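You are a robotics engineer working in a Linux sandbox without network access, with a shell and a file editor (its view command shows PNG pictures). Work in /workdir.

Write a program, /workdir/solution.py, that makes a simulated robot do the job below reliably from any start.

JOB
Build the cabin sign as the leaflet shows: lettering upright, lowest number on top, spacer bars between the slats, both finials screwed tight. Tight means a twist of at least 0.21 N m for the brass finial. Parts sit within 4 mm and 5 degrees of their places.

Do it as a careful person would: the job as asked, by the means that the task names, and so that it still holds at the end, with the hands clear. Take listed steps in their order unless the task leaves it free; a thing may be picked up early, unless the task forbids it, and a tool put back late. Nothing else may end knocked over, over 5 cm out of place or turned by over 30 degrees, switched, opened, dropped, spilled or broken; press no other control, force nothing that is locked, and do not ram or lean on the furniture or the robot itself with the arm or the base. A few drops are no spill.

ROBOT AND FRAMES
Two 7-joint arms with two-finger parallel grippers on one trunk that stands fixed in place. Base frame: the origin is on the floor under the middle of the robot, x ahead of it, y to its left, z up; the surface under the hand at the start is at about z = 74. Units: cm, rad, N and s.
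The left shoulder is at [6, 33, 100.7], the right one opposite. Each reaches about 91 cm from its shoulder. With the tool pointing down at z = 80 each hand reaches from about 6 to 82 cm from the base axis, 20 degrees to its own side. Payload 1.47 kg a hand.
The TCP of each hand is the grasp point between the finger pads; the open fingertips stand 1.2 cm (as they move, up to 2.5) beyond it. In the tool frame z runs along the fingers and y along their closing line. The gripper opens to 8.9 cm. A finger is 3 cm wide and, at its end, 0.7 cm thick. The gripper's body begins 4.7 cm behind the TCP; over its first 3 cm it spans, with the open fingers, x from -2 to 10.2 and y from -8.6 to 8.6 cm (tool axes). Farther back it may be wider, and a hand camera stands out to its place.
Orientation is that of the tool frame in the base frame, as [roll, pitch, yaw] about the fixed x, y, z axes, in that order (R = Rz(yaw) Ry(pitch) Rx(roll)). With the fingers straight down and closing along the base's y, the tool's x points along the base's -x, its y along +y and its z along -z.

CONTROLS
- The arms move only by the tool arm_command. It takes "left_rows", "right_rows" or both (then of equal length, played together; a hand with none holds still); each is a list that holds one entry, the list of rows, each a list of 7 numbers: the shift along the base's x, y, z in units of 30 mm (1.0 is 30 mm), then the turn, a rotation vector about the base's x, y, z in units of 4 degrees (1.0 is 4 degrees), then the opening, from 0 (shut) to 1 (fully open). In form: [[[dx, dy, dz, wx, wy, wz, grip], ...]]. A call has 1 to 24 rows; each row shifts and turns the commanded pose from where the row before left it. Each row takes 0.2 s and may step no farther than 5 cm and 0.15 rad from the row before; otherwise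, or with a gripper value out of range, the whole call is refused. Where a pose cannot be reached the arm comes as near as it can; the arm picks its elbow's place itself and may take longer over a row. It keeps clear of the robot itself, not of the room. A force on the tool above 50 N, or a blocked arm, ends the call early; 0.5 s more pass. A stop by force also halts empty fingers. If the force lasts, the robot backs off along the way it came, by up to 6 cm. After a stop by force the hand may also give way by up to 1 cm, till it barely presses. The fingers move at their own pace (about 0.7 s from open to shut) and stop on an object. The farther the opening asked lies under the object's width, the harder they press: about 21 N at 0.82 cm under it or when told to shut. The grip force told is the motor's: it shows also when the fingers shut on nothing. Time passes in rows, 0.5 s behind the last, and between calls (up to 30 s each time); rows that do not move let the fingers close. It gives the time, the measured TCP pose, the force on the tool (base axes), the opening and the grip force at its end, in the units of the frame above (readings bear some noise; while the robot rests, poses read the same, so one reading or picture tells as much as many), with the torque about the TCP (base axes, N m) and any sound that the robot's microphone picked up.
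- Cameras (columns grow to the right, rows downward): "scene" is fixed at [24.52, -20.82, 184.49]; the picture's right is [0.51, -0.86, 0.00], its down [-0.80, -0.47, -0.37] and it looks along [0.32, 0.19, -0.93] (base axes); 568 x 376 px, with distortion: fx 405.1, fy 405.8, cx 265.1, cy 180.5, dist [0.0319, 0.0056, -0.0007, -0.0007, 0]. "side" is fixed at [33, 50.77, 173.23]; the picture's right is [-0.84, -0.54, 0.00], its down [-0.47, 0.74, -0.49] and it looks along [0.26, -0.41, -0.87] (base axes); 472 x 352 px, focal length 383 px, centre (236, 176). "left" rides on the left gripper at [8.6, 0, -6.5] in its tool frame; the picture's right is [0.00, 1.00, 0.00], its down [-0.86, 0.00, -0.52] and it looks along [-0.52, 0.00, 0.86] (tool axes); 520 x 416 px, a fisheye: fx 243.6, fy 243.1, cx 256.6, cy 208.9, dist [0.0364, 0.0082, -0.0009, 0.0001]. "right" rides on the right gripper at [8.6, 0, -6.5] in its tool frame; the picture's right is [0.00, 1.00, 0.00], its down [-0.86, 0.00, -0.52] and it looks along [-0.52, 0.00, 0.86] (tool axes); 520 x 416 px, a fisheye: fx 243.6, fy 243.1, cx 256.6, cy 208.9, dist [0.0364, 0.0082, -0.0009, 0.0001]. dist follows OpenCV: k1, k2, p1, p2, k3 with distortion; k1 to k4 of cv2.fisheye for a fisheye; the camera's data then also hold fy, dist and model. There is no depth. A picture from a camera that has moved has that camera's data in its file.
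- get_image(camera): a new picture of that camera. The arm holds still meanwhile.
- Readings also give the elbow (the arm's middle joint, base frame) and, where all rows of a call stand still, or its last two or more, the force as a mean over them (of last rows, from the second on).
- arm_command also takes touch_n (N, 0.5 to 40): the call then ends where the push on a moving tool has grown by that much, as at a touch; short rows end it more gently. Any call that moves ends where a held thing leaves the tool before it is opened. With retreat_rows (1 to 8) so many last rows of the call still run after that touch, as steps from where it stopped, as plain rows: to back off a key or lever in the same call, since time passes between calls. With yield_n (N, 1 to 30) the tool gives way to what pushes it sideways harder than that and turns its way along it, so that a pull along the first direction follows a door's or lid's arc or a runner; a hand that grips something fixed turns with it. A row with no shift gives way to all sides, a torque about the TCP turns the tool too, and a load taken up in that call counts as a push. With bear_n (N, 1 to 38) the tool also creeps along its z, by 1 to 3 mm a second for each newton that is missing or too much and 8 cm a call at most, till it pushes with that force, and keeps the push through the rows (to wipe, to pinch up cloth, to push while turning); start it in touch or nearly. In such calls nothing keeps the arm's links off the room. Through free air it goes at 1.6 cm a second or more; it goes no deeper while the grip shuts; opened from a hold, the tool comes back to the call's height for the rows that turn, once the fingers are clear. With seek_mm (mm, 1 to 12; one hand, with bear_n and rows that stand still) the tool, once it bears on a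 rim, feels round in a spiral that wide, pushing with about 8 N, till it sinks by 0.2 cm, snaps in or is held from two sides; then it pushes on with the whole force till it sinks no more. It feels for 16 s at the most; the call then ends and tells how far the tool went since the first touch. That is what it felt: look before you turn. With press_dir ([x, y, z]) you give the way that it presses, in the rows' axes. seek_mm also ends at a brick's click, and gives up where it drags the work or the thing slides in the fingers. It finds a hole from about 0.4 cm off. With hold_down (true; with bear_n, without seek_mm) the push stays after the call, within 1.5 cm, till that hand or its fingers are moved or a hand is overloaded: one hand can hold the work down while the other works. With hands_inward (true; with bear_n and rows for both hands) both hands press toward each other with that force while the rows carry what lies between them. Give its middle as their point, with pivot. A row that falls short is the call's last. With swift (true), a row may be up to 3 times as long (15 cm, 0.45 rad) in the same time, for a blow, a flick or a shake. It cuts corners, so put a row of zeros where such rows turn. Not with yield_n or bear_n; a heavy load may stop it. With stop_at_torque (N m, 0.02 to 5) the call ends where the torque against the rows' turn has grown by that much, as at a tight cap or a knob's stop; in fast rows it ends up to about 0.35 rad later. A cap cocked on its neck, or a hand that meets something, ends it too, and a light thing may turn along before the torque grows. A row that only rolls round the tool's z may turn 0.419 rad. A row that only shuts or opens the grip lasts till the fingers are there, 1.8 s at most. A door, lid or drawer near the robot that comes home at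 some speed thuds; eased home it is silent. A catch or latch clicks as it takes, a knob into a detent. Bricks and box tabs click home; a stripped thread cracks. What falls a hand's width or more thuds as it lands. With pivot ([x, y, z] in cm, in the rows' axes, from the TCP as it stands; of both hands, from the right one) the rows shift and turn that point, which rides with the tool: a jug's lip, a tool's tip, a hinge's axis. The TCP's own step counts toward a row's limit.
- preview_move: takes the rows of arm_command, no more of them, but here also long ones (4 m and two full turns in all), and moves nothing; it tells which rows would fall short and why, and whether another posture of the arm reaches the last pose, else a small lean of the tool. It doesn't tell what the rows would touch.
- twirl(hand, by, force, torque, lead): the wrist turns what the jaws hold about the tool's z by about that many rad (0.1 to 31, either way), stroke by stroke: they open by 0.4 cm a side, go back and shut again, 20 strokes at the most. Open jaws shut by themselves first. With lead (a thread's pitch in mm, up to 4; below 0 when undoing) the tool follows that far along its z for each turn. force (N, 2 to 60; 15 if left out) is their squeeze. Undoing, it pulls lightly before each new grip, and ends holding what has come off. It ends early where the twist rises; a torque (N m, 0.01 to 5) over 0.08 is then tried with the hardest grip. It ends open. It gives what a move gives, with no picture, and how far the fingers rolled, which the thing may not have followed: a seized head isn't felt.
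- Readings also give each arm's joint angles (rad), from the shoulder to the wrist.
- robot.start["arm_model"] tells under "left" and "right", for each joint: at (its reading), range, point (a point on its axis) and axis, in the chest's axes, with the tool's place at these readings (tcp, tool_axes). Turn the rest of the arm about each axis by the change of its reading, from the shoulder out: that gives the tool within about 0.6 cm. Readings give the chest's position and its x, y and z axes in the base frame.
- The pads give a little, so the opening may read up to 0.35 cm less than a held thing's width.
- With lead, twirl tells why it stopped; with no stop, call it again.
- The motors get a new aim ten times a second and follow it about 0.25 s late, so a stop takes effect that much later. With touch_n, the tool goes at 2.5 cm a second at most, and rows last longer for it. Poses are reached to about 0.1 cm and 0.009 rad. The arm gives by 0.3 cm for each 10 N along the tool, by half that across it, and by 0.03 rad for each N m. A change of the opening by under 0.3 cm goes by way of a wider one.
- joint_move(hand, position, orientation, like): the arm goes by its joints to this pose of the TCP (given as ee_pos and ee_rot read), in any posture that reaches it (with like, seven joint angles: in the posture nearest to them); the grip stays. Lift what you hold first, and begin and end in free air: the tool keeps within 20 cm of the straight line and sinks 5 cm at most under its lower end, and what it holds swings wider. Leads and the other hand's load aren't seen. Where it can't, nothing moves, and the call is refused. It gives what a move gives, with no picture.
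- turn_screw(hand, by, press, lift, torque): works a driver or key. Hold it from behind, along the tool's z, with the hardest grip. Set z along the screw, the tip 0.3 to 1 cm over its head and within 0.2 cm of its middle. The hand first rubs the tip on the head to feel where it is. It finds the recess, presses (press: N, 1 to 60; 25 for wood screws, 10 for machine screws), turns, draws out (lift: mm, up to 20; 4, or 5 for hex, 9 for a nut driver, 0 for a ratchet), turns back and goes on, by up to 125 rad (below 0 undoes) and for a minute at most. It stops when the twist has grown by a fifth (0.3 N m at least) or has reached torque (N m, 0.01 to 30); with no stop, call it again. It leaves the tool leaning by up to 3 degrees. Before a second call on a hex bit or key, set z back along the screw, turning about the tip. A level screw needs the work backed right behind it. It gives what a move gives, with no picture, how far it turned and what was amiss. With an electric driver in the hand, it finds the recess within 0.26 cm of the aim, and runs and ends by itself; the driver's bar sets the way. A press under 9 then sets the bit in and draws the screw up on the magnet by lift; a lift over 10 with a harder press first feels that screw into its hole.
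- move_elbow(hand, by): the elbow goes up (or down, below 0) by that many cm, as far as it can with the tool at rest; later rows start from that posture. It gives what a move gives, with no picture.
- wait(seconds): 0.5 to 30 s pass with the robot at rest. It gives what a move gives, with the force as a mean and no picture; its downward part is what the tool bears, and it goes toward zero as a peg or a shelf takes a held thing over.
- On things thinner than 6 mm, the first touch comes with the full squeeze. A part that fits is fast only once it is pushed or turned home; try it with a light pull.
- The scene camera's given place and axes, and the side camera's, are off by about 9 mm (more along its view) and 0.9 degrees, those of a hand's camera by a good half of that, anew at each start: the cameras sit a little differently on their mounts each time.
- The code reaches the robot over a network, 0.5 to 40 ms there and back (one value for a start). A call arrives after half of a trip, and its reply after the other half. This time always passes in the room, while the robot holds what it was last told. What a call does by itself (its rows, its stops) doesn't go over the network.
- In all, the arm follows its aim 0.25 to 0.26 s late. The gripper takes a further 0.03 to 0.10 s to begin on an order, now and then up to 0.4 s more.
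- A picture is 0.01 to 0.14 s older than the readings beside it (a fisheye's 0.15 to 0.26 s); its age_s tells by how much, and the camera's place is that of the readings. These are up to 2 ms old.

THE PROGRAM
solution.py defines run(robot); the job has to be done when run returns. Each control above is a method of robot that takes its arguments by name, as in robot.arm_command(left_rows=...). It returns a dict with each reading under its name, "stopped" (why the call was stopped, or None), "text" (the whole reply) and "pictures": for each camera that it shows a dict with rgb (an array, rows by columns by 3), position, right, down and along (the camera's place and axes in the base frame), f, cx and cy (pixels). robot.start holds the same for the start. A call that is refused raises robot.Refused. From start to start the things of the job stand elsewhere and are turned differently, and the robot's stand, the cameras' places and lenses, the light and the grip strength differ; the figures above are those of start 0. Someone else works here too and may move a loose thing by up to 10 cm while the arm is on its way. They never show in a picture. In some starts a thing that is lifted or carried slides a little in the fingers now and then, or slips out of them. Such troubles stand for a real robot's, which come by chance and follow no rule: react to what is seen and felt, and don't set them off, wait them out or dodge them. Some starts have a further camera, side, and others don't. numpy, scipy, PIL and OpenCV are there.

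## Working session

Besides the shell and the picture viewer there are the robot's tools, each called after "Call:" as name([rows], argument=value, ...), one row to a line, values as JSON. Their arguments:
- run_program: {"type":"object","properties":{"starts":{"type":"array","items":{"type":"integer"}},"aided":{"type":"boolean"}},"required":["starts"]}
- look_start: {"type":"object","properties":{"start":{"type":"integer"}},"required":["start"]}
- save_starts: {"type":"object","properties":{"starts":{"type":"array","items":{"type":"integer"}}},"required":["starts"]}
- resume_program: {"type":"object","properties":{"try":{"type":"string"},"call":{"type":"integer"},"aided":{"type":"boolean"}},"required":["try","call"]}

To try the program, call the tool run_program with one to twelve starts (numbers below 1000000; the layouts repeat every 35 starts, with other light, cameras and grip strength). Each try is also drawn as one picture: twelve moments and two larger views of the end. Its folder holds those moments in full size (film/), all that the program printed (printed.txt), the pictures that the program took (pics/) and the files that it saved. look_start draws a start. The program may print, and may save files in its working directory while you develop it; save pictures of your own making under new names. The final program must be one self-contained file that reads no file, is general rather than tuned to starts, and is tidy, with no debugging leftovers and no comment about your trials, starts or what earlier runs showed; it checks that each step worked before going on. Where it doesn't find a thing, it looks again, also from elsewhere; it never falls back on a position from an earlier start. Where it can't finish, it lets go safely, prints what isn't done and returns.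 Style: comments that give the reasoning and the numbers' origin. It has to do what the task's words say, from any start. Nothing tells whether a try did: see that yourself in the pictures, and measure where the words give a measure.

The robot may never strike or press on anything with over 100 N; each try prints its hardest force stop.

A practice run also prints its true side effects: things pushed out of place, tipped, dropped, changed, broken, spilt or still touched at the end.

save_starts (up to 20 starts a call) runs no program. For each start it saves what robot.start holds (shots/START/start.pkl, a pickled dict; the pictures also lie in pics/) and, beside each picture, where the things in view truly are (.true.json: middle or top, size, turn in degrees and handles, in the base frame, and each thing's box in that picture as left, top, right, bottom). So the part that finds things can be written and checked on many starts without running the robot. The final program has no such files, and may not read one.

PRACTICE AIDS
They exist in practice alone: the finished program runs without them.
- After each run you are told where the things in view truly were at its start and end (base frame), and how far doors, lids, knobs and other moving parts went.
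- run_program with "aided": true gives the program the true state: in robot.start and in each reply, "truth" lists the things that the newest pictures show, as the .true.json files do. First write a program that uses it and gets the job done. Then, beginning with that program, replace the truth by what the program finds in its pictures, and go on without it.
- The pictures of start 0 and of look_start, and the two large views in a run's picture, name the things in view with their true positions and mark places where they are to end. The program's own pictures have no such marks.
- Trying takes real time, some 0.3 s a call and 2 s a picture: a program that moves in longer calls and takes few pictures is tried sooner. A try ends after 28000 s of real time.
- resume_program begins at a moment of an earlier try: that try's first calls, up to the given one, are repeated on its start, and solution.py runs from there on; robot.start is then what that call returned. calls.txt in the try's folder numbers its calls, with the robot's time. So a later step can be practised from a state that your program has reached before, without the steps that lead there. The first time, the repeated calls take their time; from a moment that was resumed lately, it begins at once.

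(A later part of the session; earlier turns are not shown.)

```bash
cd /workdir && cat src/h_find.py src/i_look.py
```

```text
# --------------------------------------------------------------------------------------
# Finding a thing from nothing: by its colour in several pictures, then by its edges.
# --------------------------------------------------------------------------------------
RANDOM = np.random.default_rng(0)
# A board is covered by what lies on it, so it is sought as all of these together.
COVERED = {"slat board": ("board", "pine", "red", "green", "blue"),
           "spacer board": ("board", "pine", "cream", "brass")}
HEAVY = ("plinth", *COVERED)  # these always lie flat on the table


class Hull:
    """Tells how likely points in space are inside something of a colour: such points have
    that colour in every picture. Pixels that show known things of the colour don't count."""

    def __init__(self, kind, views, known):
        colours = COVERED.get(kind, [SHAPES[kind].colour])
        alike = [thing for thing in known if kind in COVERED or thing.shape.colour in colours]
        self.views, self.maps = views, []
        for view in views:
            fresh = (view.free > 60) & (view.depth(view.boxes(alike, 0.3)) > 500)
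            fresh = cv2.resize(fresh.astype(np.float32), view.camera.size)
            chance = sum(view.chance[colour] for colour in colours)
            if kind in SLATS:  # with its cream lettering
                chance += view.chance["cream"] * np.minimum(4 * cv2.blur(chance, (15, 15)), 1)
            self.maps.append(np.dstack([fresh * chance, fresh]))

    def __call__(self, points):
        total = sum(sample(both, view.project(points)) for view, both in zip(self.views, self.maps))
        return (total[..., 0] / np.maximum(total[..., 1] + 0.2, 2)) ** 2

    def seeds(self, heights, allowed, radius):
        """Likely points on the rays of pixels of the colour, at these heights, but for those
        amid a patch wider than the radius."""
        points = []
        for view, both in zip(self.views, self.maps):
            rays = view.camera.rays @ view.T[:3, :3].T
            rays = rays[(cv2.resize(both[..., 0], view.free.shape[::-1]) > 0.5) & (rays[..., 2] < -0.2)]
            if len(rays):
                rays = RANDOM.choice(rays, len(heights))
                points += list(view.eye + rays * ((heights - view.eye[2]) / rays[:, 2])[:, None])
        points = np.reshape(points, (-1, 3))
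        points = points[allowed(points)]
        points = points[self(points) > 0.3]
        around = radius * np.array([heading(k * np.pi / 3) for k in range(6)])
        return points[self(points) - self(points[:, None] + around).mean(1) > 0.25]


def probes(kind):
    """For a thing lying along x: points inside it, beside it and beyond its ends."""
    length, width = np.sort(SHAPES[kind].half)[:0:-1]
    if kind in SLATS:
        width = 1.2  # between standing and lying flat
    xs = np.linspace(-1, 1, 11) * max(length - 0.5, 0.5)
    rows = np.linspace(-1, 1, 3) * (width - 0.8) if width > 1.5 else [0]
    return (np.array([(x, y, 0) for x in xs for y in rows]),
            np.array([(x, side * (width + 1.3), 0) for x in xs[1::2] for side in (-1, 1)]),
            np.array([(end * (length + 1.2), y, 0) for end in (-1, 1) for y in rows]))


def candidates(kind, hull, allowed, count):
    """The best few places for a thing, as poses with x along it: lines through pairs of
    likely points, bred for a few generations."""
    flat = kind in HEAVY
    half = np.sort(SHAPES[kind].half)
    lowest = TABLE_Z + half[0]
    seeds = hull.seeds(lowest + (0 if flat else 22) * RANDOM.random(2500) ** 3, allowed, half[1] + 3)
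    if len(seeds) < 2:
        return []
    a, b = RANDOM.choice(seeds, 80000), RANDOM.choice(seeds, 80000)
    fitting = np.flatnonzero((norm(a - b) > 0.8 * half[2]) & (norm(a - b) < 2 * half[2]))[:2500]
    lines = np.stack([(a + b) / 2, unit(a - b)], 1)[fitting]
    inside, beside, beyond = probes(kind)
    spots = np.vstack([inside, beside, beyond])
    worth = np.concatenate([np.full(len(group), share / len(group))
                            for group, share in ((inside, 1), (beside, -0.8), (beyond, -0.25))])
    for spread in (1.5, 1.2, 0.9, 0.6, 0.4, 0.25, 0.15, 0):
        middle, along = lines[:, None, 0], lines[:, None, 1]
        across = unit(np.cross(Z + 0.01 * X, along))
        score = hull(middle + spots[:, :1] * along + spots[:, 1:2] * across) @ worth
        score -= np.maximum(lowest - 0.3 - middle[:, 0, 2] + half[2] * np.abs(along[:, 0, 2]), 0)
        best = []
        while len(best) < (3 * count if spread > 0.5 else count) and score.max(initial=-1) > 0.1:
            best.append(lines[score.argmax()])
            off = lines[:, 0] - best[-1][0]
            score[(norm(np.cross(off, best[-1][1])) < half[1] + 0.7) & (norm(off) < half[2] / 2 + 2)
                  & (half[2] * norm(np.cross(lines[:, 1], best[-1][1])) < 4)] = -1
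        if not best or not spread:
            return [pose(middle, axes(np.cross(along, np.cross(Z + 0.01 * X, along)), along))
                    for middle, along in best]
        noise = RANDOM.normal(0, spread, (len(best), 30, 2, 3)) * [1, 1, 0 if flat else 0.7]
        noise[:, 0], noise[:, :, 1] = 0, noise[:, :, 1] / half[2]
        noise *= RANDOM.random((len(best), 30, 2, 1))
        lines = np.array(best)[:, None] + noise
        lines[:, 1:, 0] += lines[:, 1:, 1] * RANDOM.normal(0, spread, (len(best), 29, 1))
        lines = lines.reshape(-1, 2, 3)
        lines[:, 1] = unit(lines[:, 1])


def attitudes(kind, T):
    """The ways in which a thing may lie along a candidate's line."""
    def turned(*vectors):
        return [T @ pose(turn=rot(np.multiply(vector, DEG))) for vector in vectors]

    if kind == "post":
        return [U @ pose(end * 0.5 * X, rot(end * 90 * DEG * Y))
                for U in turned(0 * X, 30 * X, 60 * X) for end in (-1, 1)]
    if kind == "finial":
        return [pose(T[:3, 3])] + [pose(T[:3, 3], axes(heading(k * np.pi / 4), Z)) for k in range(8)]
    if kind in SLATS:
        return turned(0 * X, 90 * X, 60 * X, 120 * X)
    return turned(*{"plinth": [0 * X], "spacer": [0 * X], "rail": [0 * X, 25 * X, -25 * X, 90 * X]}
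                  .get(kind, [0 * Z, 180 * Z]))


def colouring(thing, views):
    """How well the tops of a board's pine pieces have their colour."""
    spots = carry(thing.T, [middle + half * (0, y, 1) for middle, half, _ in thing.shape.boxes[1:]
                            for y in np.linspace(-0.9, 0.9, 13)])
    return np.mean([sample(view.chance["pine"], view.project(spots)) for view in views])


def best_views(T, views, count=4):
    spots = carry(T, 6 * CORNERS)
    return sorted(views, key=lambda view: -view.sees(spots)[1].mean() / norm(view.eye - T[:3, 3]))[:count]


def footing(thing, known):
    """The gap between a thing and what is nearest to it; below 0 it has sunk in."""
    points = thing.skin(step=0.6)
    boxes = Boxes([box for other in known for box in other.boxes()])
    return min(points[:, 2].min() - TABLE_Z, boxes.distance(points).min())


def laid_level(thing, known):
    """A copy of a thing that rests level on the nearest surface that can bear it, or None."""
    R = thing.T[:3, :3]
    k = np.abs(R[2]).argmax()
    tilt = np.cross(R[:, k] * np.sign(R[2, k]), Z)
    if norm(tilt) > 0.45 or (thing.kind == "finial" and R[2, 2] < 0.7):
        return None
    copy = Thing(thing.kind, pose(thing.T[:3, 3], rot(unit(tilt) * np.arcsin(norm(tilt))) @ R))
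    copy.level, start, bottom = True, copy.T, copy.skin()[:, 2].min()
    tops = {round(T[2, 3] + np.abs(T[2, :3]) @ half, 2) for other in known
            for T, half in other.boxes() if other.level and thing.kind not in HEAVY}
    for top in sorted({TABLE_Z, *tops}, key=lambda z: abs(z - bottom)):
        copy.local = shifted(start, (top - bottom) * Z)
        if thing.kind in HEAVY or (abs(top - bottom) < 1.5 and abs(footing(copy, known)) < 0.2):
            return copy
    return None


def trial(kind, T, views, known):
    """Fits a thing from a first guess, freely and resting level. Returns the better outcome:
    its merit and the thing."""
    thing, outcomes = Thing(kind, T), []
    if kind not in HEAVY:
        fit([thing], views, known, (7, 4, 2.5))
        gap = footing(thing, known)
        # Things neither sink nor hover, and seldom lean.
        doubt = 0.08 + 0.5 * max(-0.3 - gap, 0) + 0.1 * np.clip(gap - 0.3, 0, 1)
        outcomes.append((support(thing, views, known) - doubt, thing))
    thing = laid_level(thing, known)
    if thing:
        fit([thing], views, known, (7, 4, 2.5) if kind in HEAVY else (4, 2.5))
        pine = colouring(thing, views) / 2 if kind in COVERED else 0
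        outcomes.append((support(thing, views, known) + pine, thing))
    return max(outcomes, key=operator.itemgetter(0))


def find(kind, views, known, allowed, least=0.3):
    """The best supported thing of a kind among the places allowed, or None."""
    tried = [(least, None)]
    for T in candidates(kind, Hull(kind, views, known), allowed, 4):
        tried += [trial(kind, U, best_views(T, views), known) for U in attitudes(kind, T)]
        merit, thing = max(tried, key=operator.itemgetter(0))
        if merit > 0.6:
            break
    # A fit may have caught on a wrong edge; it is shaken a few times unless it is plainly right.
    for _ in range(14):
        merit, thing = max(tried, key=operator.itemgetter(0))
        if thing is None or merit > 0.72:
            break
        half = thing.shape.half
        shake = RANDOM.normal(0, np.r_[0.4 + 0.1 * half, 1.0 / norm(half * (1 - np.eye(3)))])
        shake *= stiffness(thing) < 1e3
        tried.append(trial(kind, thing.T @ pose(shake[:3], rot(shake[3:])), best_views(thing.T, views), known))
    DEBUG.append((kind, np.round([m for m, _ in tried], 2)))
    return max(tried, key=operator.itemgetter(0))[1]


def face_samples(view, thing, points, normal, known, image):
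    """An image's values at points on one face of a thing, and for each a weight: 0 where it is
    hidden, and the more the more squarely and closely the face is seen."""
    T = view.place_of(thing)
    spots = carry(T, points + 0.05 * normal).reshape(-1, 3)
    uv, shown = view.sees(spots)
    shown &= view.boxes({thing, *known}).meet(view.eye, spots - view.eye) > 1
    facing = np.maximum(unit(view.eye - spots) @ T[:3, :3] @ normal - 0.3, 0)
    weight = shown * facing * 40 / np.maximum(norm(view.eye - spots), 20)
    return sample(image, uv).reshape(points.shape[:-1]), weight.reshape(points.shape[:-1])


def groove_signs(post, views, known):
    """For the post's four faces: how much darker the middle strip is than the two beside it
    (as a logarithm), and how well the face has been seen."""
    darker, seen = np.zeros(4), np.zeros(4)
    strips = np.array([-1.3, -1.0, -0.45, -0.15, 0.15, 0.45, 1.0, 1.3])
    points = np.array([[(POST_WIDTH / 2, y, z) for y in strips] for z in np.linspace(-8, 8, 17)])
    for view, k in itertools.product(views, range(4)):
        turn = rot(k * 90 * DEG * Z)
        light, weight = face_samples(view, post, points @ turn.T, turn[:, 0], known, view.brightness)
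        weight = weight.min(1) / len(points)
        darker[k] += weight @ (np.minimum(light[:, :2].mean(1), light[:, 6:].mean(1)) - light[:, 2:6].mean(1))
        seen[k] += weight.sum()
    return darker / (seen + 0.01), seen


def text_sense(slat, views, known):
    """Above 0 if the lettering is upright in the slat's frame, below 0 if it is upside down:
    how much lighter the face is where only the one way has ink than where only the other has."""
    def ink(x):
        return ((NUMBER_FROM < x) & (x < NUMBER_TO)) | ((NAME_FROM < x) & (x < SLATS[slat.kind][1]))

    xs = np.linspace(-9, 9, 121)
    xs = xs[ink(xs) & ~ink(-xs)]
    points = np.array([(x, -SLAT[1] / 2, z) for x in xs for z in np.linspace(-0.6, 0.9, 6)])
    lighter = seen = 0.0
    for view, side in itertools.product(views, (1, -1)):
        both = np.array([points, points * [-1, 1, 1]]) * [side, side, 1]
        light, weight = face_samples(view, slat, both, -side * Y, known, view.brightness)
        lighter += weight.min(0) @ (light[0] - light[1]) / len(points)
        seen += weight.min(0).mean()
    return lighter / (seen + 0.05)


def orient(thing, views, known):
    """Settles what an outline leaves open: a post's grooved face and a slat's upper edge.
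    Returns whether the pictures show it. Grooves measure 0.14 or more, plain faces under 0.03."""
    if thing.kind == "post":
        darker, seen = groove_signs(thing, views, known)
        evidence = (darker - 0.08) * np.minimum(seen, 0.2) + [1e-4, 0, 0, 0]
        if not thing.sure or evidence.max() > max(evidence[0], 0) + 0.008 or evidence[0] < -0.008:
            thing.local = thing.local @ pose(turn=rot(evidence.argmax() * 90 * DEG * Z))
        DEBUG.append(("groove", darker, seen))
        return evidence.max() > 0.008 or (evidence < -0.008).sum() == 3
    if thing.kind in SLATS:
        sense = text_sense(thing, views, known)
        if sense < -0.05:
            thing.local = thing.local @ pose(turn=rot(np.pi * X))
        return abs(sense) > 0.05
    return True


def track(thing, views, known):
    """Fits a thing anew from where it is believed to be. Returns whether it is there."""
    def judged(T, reaches=(), handicap=0):
        """The evidence for a pose, the pose, and the mean marks of all edges and of the ends.
        Chance edges get marks of about 0.2."""
        thing.local = T
        if reaches:
            fit([thing], views, known, reaches)
        marks, _, at_end = edge_marks(thing, views, known)
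        return ((marks - 0.2).sum() - handicap, thing.local, marks.sum() / (len(marks) + 4),
                (marks[at_end].sum() + 1) / (at_end.sum() + 2))

    before, evidence = thing.local, operator.itemgetter(0)
    best = judged(before, (4, 2.5, 1.5))
    DEBUG.append(("track", thing.kind, np.round([best[0], *best[2:]], 2)))
    if min(best[2:]) < 0.5:
        best = max(best, judged(before, (14, 9, 5, 2.5, 1.5), 3), key=evidence)
    if best[3] < 0.25 and not thing.built and thing.kind != "finial":
        # The sides of a bar fit just as well when it has been moved along its length.
        slid = max((judged(best[1] @ pose(s * thing.shape.long_axis), (4,))
                    for s in np.linspace(-10, 10, 26)), key=evidence)
        best = max(best, judged(slid[1], (2.5, 1.5), 6), key=evidence)
    DEBUG.append(("   ->", np.round([best[0], *best[2:]], 2), np.round(apart(before, best[1]), 3)))
    thing.local = best[1] if best[2] > 0.3 else before
    return best[2] > 0.3


# --------------------------------------------------------------------------------------
# Taking the cameras to where they can see.
# --------------------------------------------------------------------------------------
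KIT = ["slat board", "spacer board", "plinth", "red", "green", "blue", "finial", "finial",
       "spacer", "spacer", "spacer", "rail", "post", "post", "black"]  # the easiest to tell first
# Views of the bench from 40 cm above it: the camera's x and y, its lean, and the picture's up.
# A camera sees 46 cm ahead and 60 cm to either side from there; three headings for each camera
# tell its mount's error from the things' places. The first views are placed from the robot's
# base, the others from the point between the boards.
FIRST_VIEWS = {"left": [((52, 22), (0, 0), 0), ((44, 30), (0, 0), -25)],
               "right": [((52, -20), (0, 0), 0), ((44, -30), (0, 0), 25)]}
BENCH_VIEWS = {"left": [((4, 2), (0.1, 0), -15), ((-4, 12), (0, 0.15), -75),
                        ((-2, 22), (0, 0), 80), ((-4, 42), (0, -0.1), -10)],
               "right": [((10, -16), (0.1, 0.1), 15), ((-4, -28), (0, 0), -80),
                         ((-4, -48), (0, 0.1), 80), ((-2, -50), (0.1, 0), 0)]}


class Lookout(Cell):
    def look(self, arm):
        arm.settle()
        return View(arm, self.robot.get_image(camera=arm.side)["pictures"][arm.side])

    def tour(self, stations, origin):
        """Pictures from those of the stations that a free hand can get to."""
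        views = []
        for arm in self.arms:
            for place, lean, up in stations[arm.side] * (not arm.held):
                along = np.r_[lean, -1]
                camera = pose(origin + (*place, TABLE_Z + 40), axes(along, np.cross(along, heading(up * DEG))))
                goal = camera @ inv(MOUNT)
                q, good = arm.chain.solve(goal)
                if good[0] and arm.chain.room(q)[0] > 0.05 and arm.clearance(q, self.obstacles(), FULL_GAP)[0] > 1:
                    with contextlib.suppress(NoWay):
                        self.travel(arm, goal, q[0])
                        arm.fingers(FULL_GAP)
                        views.append(self.look(arm))
        return views

    def aim_camera(self, arm, spots, distance, wish, keep_off=()):
        """Takes a camera to where it sees the spots from about this distance. wish gives the
        cost of each direction from the spots to the camera."""
        middle = np.mean(spots, 0)
        bearing, rise, far, roll = np.reshape(np.meshgrid(
            np.arange(0, 360, 20) * DEG, np.array([25, 40, 55, 72]) * DEG, [1, 1.25, 1.6],
            np.arange(0, 360, 45) * DEG), (4, -1))
        out = np.c_[np.cos(bearing) * np.cos(rise), np.sin(bearing) * np.cos(rise), np.sin(rise)]
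        cameras = np.tile(np.eye(4), (len(out), 1, 1))
        cameras[:, :3, 3] = middle + distance * far[:, None] * out
        # Tipped by 15 degrees, so that the spots show above the camera's own fingers.
        cameras[:, :3, :3] = Rotation.from_euler("ZYZ", np.c_[bearing, -np.pi / 2 - rise, roll]
                                                 ).as_matrix() @ rot(-15 * DEG * X)
        rays = unit((spots - cameras[:, None, :3, 3]) @ cameras[:, :3, :3])
        framed = (rays[..., 2] > 0.6) & (rays[..., 1] > -0.68) & (rays[..., 1] < 0.16)
        goals = cameras @ inv(MOUNT)
        q, good = arm.chain.solve(goals)
        cost = wish(out) + 1.5 * far - 6 * framed.mean(1) + 0.12 * norm(q - arm.q)
        good &= arm.chain.room(q) > 0.1
        obstacles = self.obstacles(extra=[*self.bulk(arm.other), *keep_off])
        robot, choices = Boxes(arm.other.boxes()), []
        for k in sorted(np.flatnonzero(good), key=cost.item):
            if len(choices) < 25 and arm.clearance(q[k], obstacles, FULL_GAP, arm.load())[0] > 2.2:
                eye = cameras[k, :3, 3]
                choices.append((cost[k] + 6 * np.mean(robot.meet(eye, spots - eye) < 1), k))
        for _, k in sorted(choices)[:6]:
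            path = self.route(arm, q[k], self.obstacles(extra=self.bulk(arm.other)))
            if path:
                self.follow(arm, path, goals[k])
                return arm.fingers(FULL_GAP)
        raise NoWay(f"the {arm.side} camera cannot get a view")

    def circle(self, spots, distance, count, arms=(), rise=0.8):
        """Pictures of some spots from different sides, by the free hands, the nearer first."""
        middle, views = np.mean(spots, 0), []

        def wish(out):
            alike = [out @ unit(view.eye - middle) for view in views]
            return 4 * np.max([np.zeros(len(out)), *alike], 0) + 3 * np.abs(out[:, 2] - rise)

        free = sorted((arm for arm in arms or self.arms if not arm.held), key=lambda arm: norm(arm.chain.shoulder - middle))
        for arm in free:
            with contextlib.suppress(NoWay):
                if len(views) < count and not arm.other.held and norm(arm.other.tool[:3, 3] - middle) < 45:
                    self.park(arm.other)
                while len(views) < count:
                    self.aim_camera(arm, spots, distance, wish)
                    views.append(self.look(arm))
        if not views:
            raise Trouble("no camera can get a view")
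        return views

    def on_bench(self, points):
        """Where things are sought: over the table and a hand's width beyond its front."""
        x, y, _ = (points - self.middle).T
        return ((x > TABLE_FRONT - 8) & (x < TABLE_BACK - 8) & (np.abs(y) < TABLE_HALF_WIDTH + 5)
                & (Boxes(self.room).distance(points) > -0.5))

    def survey(self):
        """Finds the whole kit, and with it how the cameras sit on their mounts."""
        def ahead(points):
            return (np.abs(points[:, 0] - 52) < 34) & (np.abs(points[:, 1]) < 65)

        def heavy_things(views):
            # Until the cameras are known, edges are some pixels off, so any merit will do.
            found = []
            for kind in KIT[:3]:
                found.append(find(kind, views, found, ahead, least=-1))
                if not found[-1]:
                    raise Trouble(f"the {kind} is nowhere to be seen")
            return found

        for arm in self.arms:
            if arm.tool[2, 3] < TABLE_Z + 32:
                arm.glide(shifted(arm.tool, (TABLE_Z + 33 - arm.tool[2, 3]) * Z))
        views = self.tour(FIRST_VIEWS, RANDOM.normal(0, 1, 3))
        self.furnish(*(board.T for board in heavy_things(views)[:2]))
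        views += self.tour(BENCH_VIEWS, self.middle)
        heavy = heavy_things(views)
        fit(heavy, views, heavy, (12, 9, 6, 4, 3, 2), calibrate=True)
        self.things, missing = [], []
        for kind in KIT:
            thing = find(kind, views, self.things, self.on_bench)
            self.things += [thing] * bool(thing)
            missing += [Thing(kind, pose(self.middle))] * (not thing)
        fit(self.things, views, self.things, (3, 2), calibrate=True)
        # What was found early may have been misled by things found since.
        for thing in self.things:
            near = best_views(thing.T, views)
            if support(thing, near, self.things) < 0.6:
                merit, _ = trial(thing.kind, thing.T, near, self.besides(thing))
                self.refind(thing, views, merit)
        self.things += missing
        for thing in missing:
            self.seek(thing)
        self.furnish(self.named("slat board")[0].T, self.named("spacer board")[0].T)
        self.unseen = []
        # Slanting views tell a camera's error along its axis from its arm's error in height.
        for arm in self.arms[::-1]:
            views += self.circle(carry(self.plinth.T, CORNERS * PLINTH / 2), 27, 2, [arm], rise=0.6)
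        for thing in self.things:
            thing.sure = orient(thing, views, self.things) and thing.level
        fit(self.things, views, self.things, (4, 3, 2, 1.5), calibrate=True)

    def refind(self, thing, views, least=0.35):
        found = find(thing.kind, views, self.besides(thing), self.on_bench, least)
        if found:
            thing.local, thing.level = found.T, found.level
            thing.sure = orient(thing, views, self.things)
        return bool(found)

    def review(self, views, wanted):
        """Brings all that the pictures show up to date. Returns whether the thing wanted was seen."""
        shown = [thing for thing in self.things if not thing.holder and (thing is wanted or sum(
            view.sees(thing.skin())[1].mean() > 0.85 and norm(view.eye - thing.T[:3, 3]) < 55 for view in views) > 1)]
        lost = [thing for thing in shown if not track(thing, best_views(thing.T, views), self.things)]
        return wanted not in [thing for thing in lost if not self.refind(thing, views)]

    def seek(self, thing):
        """Looks for a thing around where it was last, then all over the bench."""
        ring = [thing.T[:3, 3] * [1, 1, 0] + TABLE_Z * Z + 15 * heading(k * np.pi / 3) for k in range(6)]
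        views = self.circle(np.array(ring), 40, 3)
        if not self.review(views, thing):
            views += self.tour(FIRST_VIEWS, np.zeros(3)) + self.tour(BENCH_VIEWS, self.middle)
            if not self.review(views, thing):
                raise Trouble(f"the {thing} is nowhere to be seen")

    def study(self, thing):
        """A closer look at a thing that leans, or whose groove or lettering has not been seen."""
        views = self.circle(carry(thing.T, CORNERS * thing.shape.half), 27, 3)
        merit, _ = trial(thing.kind, thing.T, views, self.besides(thing))
        if not self.refind(thing, views, max(merit + 0.03, 0.35)) and not track(thing, views, self.things):
            return self.seek(thing)
        orient(thing, views, self.things)
        thing.sure = True
```

```bash
cd /workdir && cat src/j_grasp.py src/k_hands.py
```

```text
# --------------------------------------------------------------------------------------
# Ways to hold each part.
# --------------------------------------------------------------------------------------
TIP_ROOM = 0.25  # the fingertips stop this short of what a part lies on
# The hand as balls (middle, radius), to tell quickly which two holds go together.
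HAND_BALLS = np.array([(0, 0, 0.8, 2.1), (0, 0, -2, 2.5), (0, 3, -6.5, 3.3), (0, -3, -6.5, 3.3),
                       (0, 2, -11, 4.6), (0, -2, -11, 4.6), (0, 0, -17, 7), (0, 0, -25, 12),
                       (9.4, 0, -7.9, 3.0)])


def bar_holds(kind):
    """Holds across a bar, leaning along it: TCP, approach, closing line, width and cost."""
    shape = SHAPES[kind]
    long, post = shape.long_axis, kind == "post"
    for face in (side * axis for axis in (X, Y, Z) if axis @ long == 0 for side in (1, -1)):
        closing = np.cross(face, long)
        width, height = 2 * shape.half @ np.abs(closing), shape.half @ np.abs(face)
        for lean, along in itertools.product(np.arange(-60, 61, 15) * DEG,
                                             (-4, -1, 2, 5) if post else (-8, -3, 0, 3, 8)):
            approach = -np.cos(lean) * face - np.sin(lean) * long
            # The fingers' lowest corner covers both sides of a post's groove, and stays
            # above the clips that the slats stand in.
            corner = max(TIP_ROOM - height, height - (3.0 if post else 2.1))
            back = (corner + TIP * np.cos(lean) + FINGER_HALF_WIDTH * abs(np.sin(lean)))
            middle = (corner + height) / 2
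            point = along * long + middle * face - approach * (back - middle) / np.cos(lean)
            if post or abs(lean) < 0.8:
                yield point, approach, closing, width, lean ** 2 * (0.7 if post else 3) + (along / 8) ** 2
        for lean in np.arange(-30, 31, 15)[:5 * post] * DEG:
            approach = -np.cos(lean) * long - np.sin(lean) * face
            yield (POST_HEIGHT / 2 - 0.5) * long + approach * -0.5, approach, closing, width, 2 * lean ** 2


def finial_holds():
    """By the ball: along the axis, as the thread needs it, or aslant, to stand it up first."""
    for bearing, lean in itertools.product(np.arange(0, 360, 30) * DEG, np.arange(0, 91, 15) * DEG):
        approach = -np.cos(lean) * Z - np.sin(lean) * heading(bearing)
        yield -0.6 * approach, approach, heading(bearing + np.pi / 2), 2 * BALL_RADIUS, lean ** 2


class Holds:
    """All holds of a kind of part, as tool poses in the part's frame."""

    def __init__(self, kind):
        holds, points = [], skin_of(kind, 1.3)
        for point, approach, closing, width, cost in finial_holds() if kind == "finial" else bar_holds(kind):
            for side in (1, -1):
                T = pose(point, axes(approach, side * np.cross(closing, approach)))
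                if Boxes(hand_boxes(tenth(width))[8:]).distance(carry(inv(T), points)).min() > 0.6:
                    holds.append((T, width, cost))
        self.T, self.width, self.cost = map(np.array, zip(*holds))

    def beside(self, tool):
        """Which holds leave room for another hand with this pose in the part's frame."""
        middles, radii = HAND_BALLS[:, :3], HAND_BALLS[:, 3]
        own = middles @ self.T[:, :3, :3].transpose(0, 2, 1) + self.T[:, None, :3, 3]
        gaps = norm(own[:, :, None] - carry(tool, middles)) - radii[:, None] - radii
        return gaps.min((1, 2)) > 0.3


holds_of = functools.lru_cache(None)(Holds)


def square_up(thing):
    """Closing pads centre a part and turn two of its faces flat against them."""
    T = thing.local
    if thing.kind != "finial":
        pinched = max((side * axis for axis in T[:3, :3].T for side in (1, -1)), key=Y.dot)
        turn = np.cross(pinched, Y)
        T = pose(1.2 * Z, rot(unit(turn) * np.arcsin(norm(turn)))) @ pose(-1.2 * Z) @ T
    thing.local = shifted(T, -T[1, 3] * Y)


class Place:
    """Where a part is to go: its pose, and from how high it comes straight down."""

    def __init__(self, T, cost=0.0):
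        self.T, self.cost, self.hover, self.entry = T, cost, 6.0, 0.0


class Joint:
    """A place in the sign. It goes with the parts that are there already (mates): each offers
    a mortise, groove or stud at the point mouth of its own frame. The seat's pose is local,
    counted from midway between the mouths, and the part enters them from entry cm above it."""

    def __init__(self, mates, mouth, local, entry, cost=0.0):
        self.mates, self.mouth, self.local, self.entry, self.cost = mates, mouth, local, entry, cost
        self.hover = entry + (STUD_LENGTH if entry > STUD_LENGTH else 0) + 2.2

    @property
    def mouths(self):
        return np.array([carry(mate.T, self.mouth) for mate in self.mates])

    @property
    def T(self):
        mouths = self.mouths
        along = mouths[1] - mouths[0] if len(mouths) > 1 else self.mates[0].T[:3, 0]
        return pose(mouths.mean(0), axes(Z, along)) @ self.local

    def misses(self, part):
        """How far from each mouth the spot of a part is that has to enter it."""
        return carry(part.T @ inv(shifted(self.T, self.entry * Z)), self.mouths) - self.mouths


# --------------------------------------------------------------------------------------
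# Picking up, handing over and setting down.
# --------------------------------------------------------------------------------------
STAND_OFF = 7.0  # a hand comes straight in from this far, and has its last look from there
TOUCH = 3.5  # N; six times the noise of the force reading
HANDOVER_COST = 2.5  # as against the costs of holds, which stay under 2 while they are sound


class Hands(Lookout):
    @staticmethod
    def strokes(arm, near, far):
        """Postures at both ends of straight moves, and which moves the arm can make at ease."""
        good = near[:, 2, 2] < 0.5
        q = np.zeros((2, len(near), 7))
        if good.any():
            q[0, good], first = arm.chain.solve(near[good])
            q[1, good], second = arm.chain.solve(far[good], q[0, good])
            good[good] = first & second
        # A large change in a joint means that the stroke passes close by a singular posture.
        good &= (arm.chain.room(q).min(0) > 0.1) & (np.abs(q[0] - q[1]).max(1) < 1.1)
        return q.transpose(1, 0, 2), good & (q[:, :, 3].min(0) > 0.62)

    def endings(self, arm, thing, tools, widths, places):
        """The ways to set a thing down with these holds: (cost, hold's index, place, postures)."""
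        obstacles, found = self.obstacles([thing]), {}
        for place in places:
            near = place.T @ tools
            postures, good = self.strokes(arm, near, pose(place.hover * Z) @ near)
            if thing.kind == "finial" and place.entry:
                good &= near[:, 2, 2] < -0.998
            for k in np.flatnonzero(good & (near[:, 2, 2] < -0.3)):
                cost = place.cost + 0.15 / arm.chain.room(postures[k]).min() + 0.5 * (1 + near[k, 2, 2])
                if cost < found.get(k, [np.inf])[0]:
                    room = arm.clearance(np.linspace(*postures[k], 4), obstacles, widths[k] + 1.2)
                    if room.min() > 0.1:
                        found[k] = cost, k, place, postures[k]
        return list(found.values())

    def ending(self, thing, places):
        """How the hand that holds a thing can set it down as it is: (place, postures), or None."""
        ways = self.endings(thing.holder, thing, inv(thing.local)[None], [thing.holder.gap], places)
        return ways[0][2:] if ways else None

    def prospects(self, thing, places):
        """For each arm and hold, the cost of getting the thing to one of the places from there,
        with up to two handovers."""
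        holds = holds_of(thing.kind)
        costs = {arm: np.full(len(holds.T), np.inf) for arm in self.arms}
        for arm in self.arms:
            for cost, k, _, _ in self.endings(arm, thing, holds.T, holds.width, places):
                costs[arm][k] = cost + holds.cost[k]
        if thing.kind != "finial":
            together = np.array([holds.beside(T) for T in holds.T])
            for arm in self.arms * 2:
                onward = np.where(together, costs[arm.other], np.inf).min(1)
                costs[arm] = np.minimum(costs[arm], onward + holds.cost + HANDOVER_COST)
        return costs

    def beginning(self, thing, costs):
        """The cheapest way to take hold of a thing: arm, tool pose in the thing's frame, width,
        opening and postures. A bar that lies too far out to be gripped squarely is gripped
        askew; the closing fingers swing it round."""
        holds, options = holds_of(thing.kind), []
        lying = abs(thing.T[2, :3] @ thing.shape.long_axis) < 0.3 and thing.kind != "finial"
        for arm, askew in itertools.product(self.arms, (0, 12, -12, 25, -25, 38, -38) if lying else [0]):
            near = thing.T @ holds.T
            pads = near[:, :3, 3] + 1.2 * near[:, :3, 2]
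            near[:, :3, :3] = rot(askew * DEG * Z) @ near[:, :3, :3]
            near[:, :3, 3] = pads - 1.2 * near[:, :3, 2]
            keep = np.flatnonzero(np.isfinite(costs[arm]) & (near[:, 2, 2] < -0.4))
            postures, good = self.strokes(arm, near[keep], pose(STAND_OFF * Z) @ near[keep])
            options += [(costs[arm][k] + abs(askew) / 4 + 0.15 / arm.chain.room(q).min() + 0.5 * near[k, 2, 2],
                         arm, near[k], holds.width[k], askew, q) for k, q in zip(keep[good], postures[good])]
        obstacles, best = self.obstacles([thing]), (np.inf,)
        for cost, arm, tool, width, askew, postures in sorted(options, key=operator.itemgetter(0)):
            across = (width + 2 * FINGER_HALF_WIDTH * abs(np.sin(askew * DEG))) / np.cos(askew * DEG)
            for play, penalty in ((1.8, 0), (1.2, 0.4), (0.7, 1.5)):
                gap = min(across + play, FULL_GAP)
                if cost + penalty < best[0] and arm.clearance(np.linspace(*postures, 3), obstacles, gap).min() > 0.12:
                    best = cost + penalty, arm, inv(thing.T) @ tool, width, gap, postures
        return best[1:]

    def grip(self, arm, thing, hold, width):
        """Feels its way onto a thing, shuts the fingers and checks what is between them."""
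        goal, start = thing.T @ hold, arm.aim
        arm.line(goal, pace=0.5, touch_n=TOUCH)
        if apart(arm.tool, goal)[0] < 0.4:
            gap = arm.gap
            arm.fingers(0)
            if -0.5 < arm.gap - width < 0.25:  # the pads give by up to 0.35 cm
                return
            arm.fingers(gap)
        arm.line(start)
        raise Trouble(f"the {arm.side} hand did not get hold of the {thing}")

    def pick(self, thing, arm, hold, width, gap, postures):
        before = thing.T
        self.travel(arm, shifted(before @ hold, STAND_OFF * Z), postures[1], postures)
        if arm.clearance(arm.q, self.obstacles(), FULL_GAP)[0] > 0.5:
            arm.fingers(FULL_GAP)
        # Someone may have moved it while the arm was on its way.
        there = track(thing, [self.look(arm)], self.things)
        shift, turn = apart(thing.T, before)
        if not there or shift > 1 or (turn > 0.15 and thing.kind != "finial"):
            raise Trouble(f"the {thing} is not where it was")
        arm.fingers(gap)
        arm.correct(shifted(thing.T @ hold, STAND_OFF * Z))
        self.grip(arm, thing, hold, width)
        thing.pass_to(arm)
        square_up(thing)
        arm.glide(shifted(arm.aim, STAND_OFF * Z), pace=0.8)

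    def meeting(self, thing, costs):
        """Where two hands can both hold a thing: the taker's hold, the thing's pose, and the
        postures of giver and taker."""
        giver, holds = thing.holder, holds_of(thing.kind)
        taker, given, obstacles = giver.other, inv(thing.local), self.obstacles()
        poses = np.tile(np.eye(4), (1500, 1, 1))
        poses[:, :3, :3] = Rotation.random(len(poses), random_state=0).as_matrix()
        # Well over the table and no higher than need be, in case the thing slips.
        front = self.middle[0] + TABLE_FRONT
        poses[:, :3, 3] = RANDOM.uniform((front + 12, -18, TABLE_Z + 14), (68, 18, TABLE_Z + 38), (len(poses), 3))
        fitting = np.flatnonzero(holds.beside(given) & np.isfinite(costs[taker]))
        for k in sorted(fitting, key=costs[taker].item)[:12]:
            (giving, one), (taking, other) = (self.strokes(arm, poses @ T, poses @ T @ pose(-STAND_OFF * Z))
                                              for arm, T in ((giver, given), (taker, holds.T[k])))
            ease = np.minimum(giver.chain.room(giving), taker.chain.room(taking)).min(1)
            cost = 0.5 / np.maximum(ease, 0.01) + 0.1 * poses[:, 2, 3] + 0.2 * norm(giving[:, 0] - giver.q)
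            for n in sorted(np.flatnonzero(one & other), key=cost.item)[:80]:
                if (giver.clearance(giving[n, 0], obstacles, FULL_GAP, giver.load())[0] > 2.5
                        and giver.clearance(giving[n, 1], obstacles, FULL_GAP)[0] > 2
                        and taker.clearance(taking[n], obstacles, FULL_GAP).min() > 2
                        and taker.clearance(taking[n], Boxes(giver.boxes(giving[n, 0], giver.gap + 1.8)),
                                            holds.width[k] + 1.8).min() > 0.5):
                    return k, poses[n], giving[n], taking[n]
        raise NoWay(f"the hands cannot pass the {thing} to each other")

    def hand_over(self, thing, costs):
        giver, holds = thing.holder, holds_of(thing.kind)
        taker = giver.other
        k, T, giving, taking = self.meeting(thing, costs)
        self.travel(giver, T @ inv(thing.local), giving[0], giving)
        self.travel(taker, T @ holds.T[k] @ pose(-STAND_OFF * Z), taking[1])
        taker.fingers(FULL_GAP)
        before = thing.local
        self.check_hold(thing, [self.look(giver), self.look(taker)])
        shift, turn = apart(before, thing.local)
        if shift > 1 or turn > 0.15:
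            return  # it is held differently than was thought, so another meeting is needed
        taker.fingers(holds.width[k] + 1.8)
        taker.correct(thing.T @ holds.T[k] @ pose(-STAND_OFF * Z))
        self.grip(taker, thing, holds.T[k], holds.width[k])
        thing.pass_to(taker)
        square_up(thing)
        giver.fingers(giver.gap + 1.8)
        giver.glide(giver.aim @ pose(-STAND_OFF * Z), pace=1.5)

    def check_hold(self, thing, views):
        """Measures how a thing sits in the fingers."""
        square_up(thing)
        if not track(thing, views, self.things):
            raise Trouble(f"the {thing} is not in the hand as it was")
        orient(thing, views, self.things)

    def let_go(self, thing, rise):
        """Opens the fingers and draws them off: upward, backward, or as much of both as
        leaves the most room."""
        arm = thing.holder
        thing.pass_to(None)
        arm.fingers(arm.gap + 1.2)
        back = -STAND_OFF * arm.aim[:3, 2]
        goals = [shifted(arm.aim, way) for way in (rise * Z, back, back + 3 * Z, back / 2 + rise * Z)]
        postures, good = arm.chain.solve(goals, arm.q)
        room = np.array([arm.clearance(np.linspace(arm.q, q, 7)[1:], self.obstacles(), arm.gap) for q in postures])
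        merit = np.minimum(room[:, -1], 2) + 10 * np.minimum(room, 0.2).sum(1) + 100 * good
        arm.glide(goals[merit.argmax()], pace=1.5)

    def set_down(self, thing, place, postures):
        """Lowers a thing until the table or a board bears it."""
        arm = thing.holder
        goal = place.T @ inv(thing.local)
        self.travel(arm, shifted(goal, place.hover * Z), postures[1], postures)
        if not arm.line(shifted(goal, 0.5 * Z), pace=0.5, touch_n=TOUCH):
            arm.line(shifted(goal, -0.3 * Z), pace=0.1, touch_n=TOUCH)
        arm.feel_hold()
        self.let_go(thing, place.hover)
        thing.local, thing.level = place.T, True
        if not track(thing, [self.look(arm)], self.things):
            self.seek(thing)

    def bring(self, thing, places, finish):
        """Gets a thing into a hand that can take it to one of the places, and calls finish."""
        for _ in range(8):
            way = thing.holder and self.ending(thing, places)
            if way:
                finish(thing, *way)
                if not thing.holder:
                    return
                continue
            if not thing.holder and not thing.sure:
                self.study(thing)
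            costs = self.prospects(thing, places)
            if thing.holder:
                self.hand_over(thing, costs)
                continue
            plan = self.beginning(thing, costs)
            if not plan:
                raise NoWay(f"no hand can take the {thing} to its place")
            self.pick(thing, *plan)
        raise NoWay(f"the {thing} does not come into a hand the right way")
```

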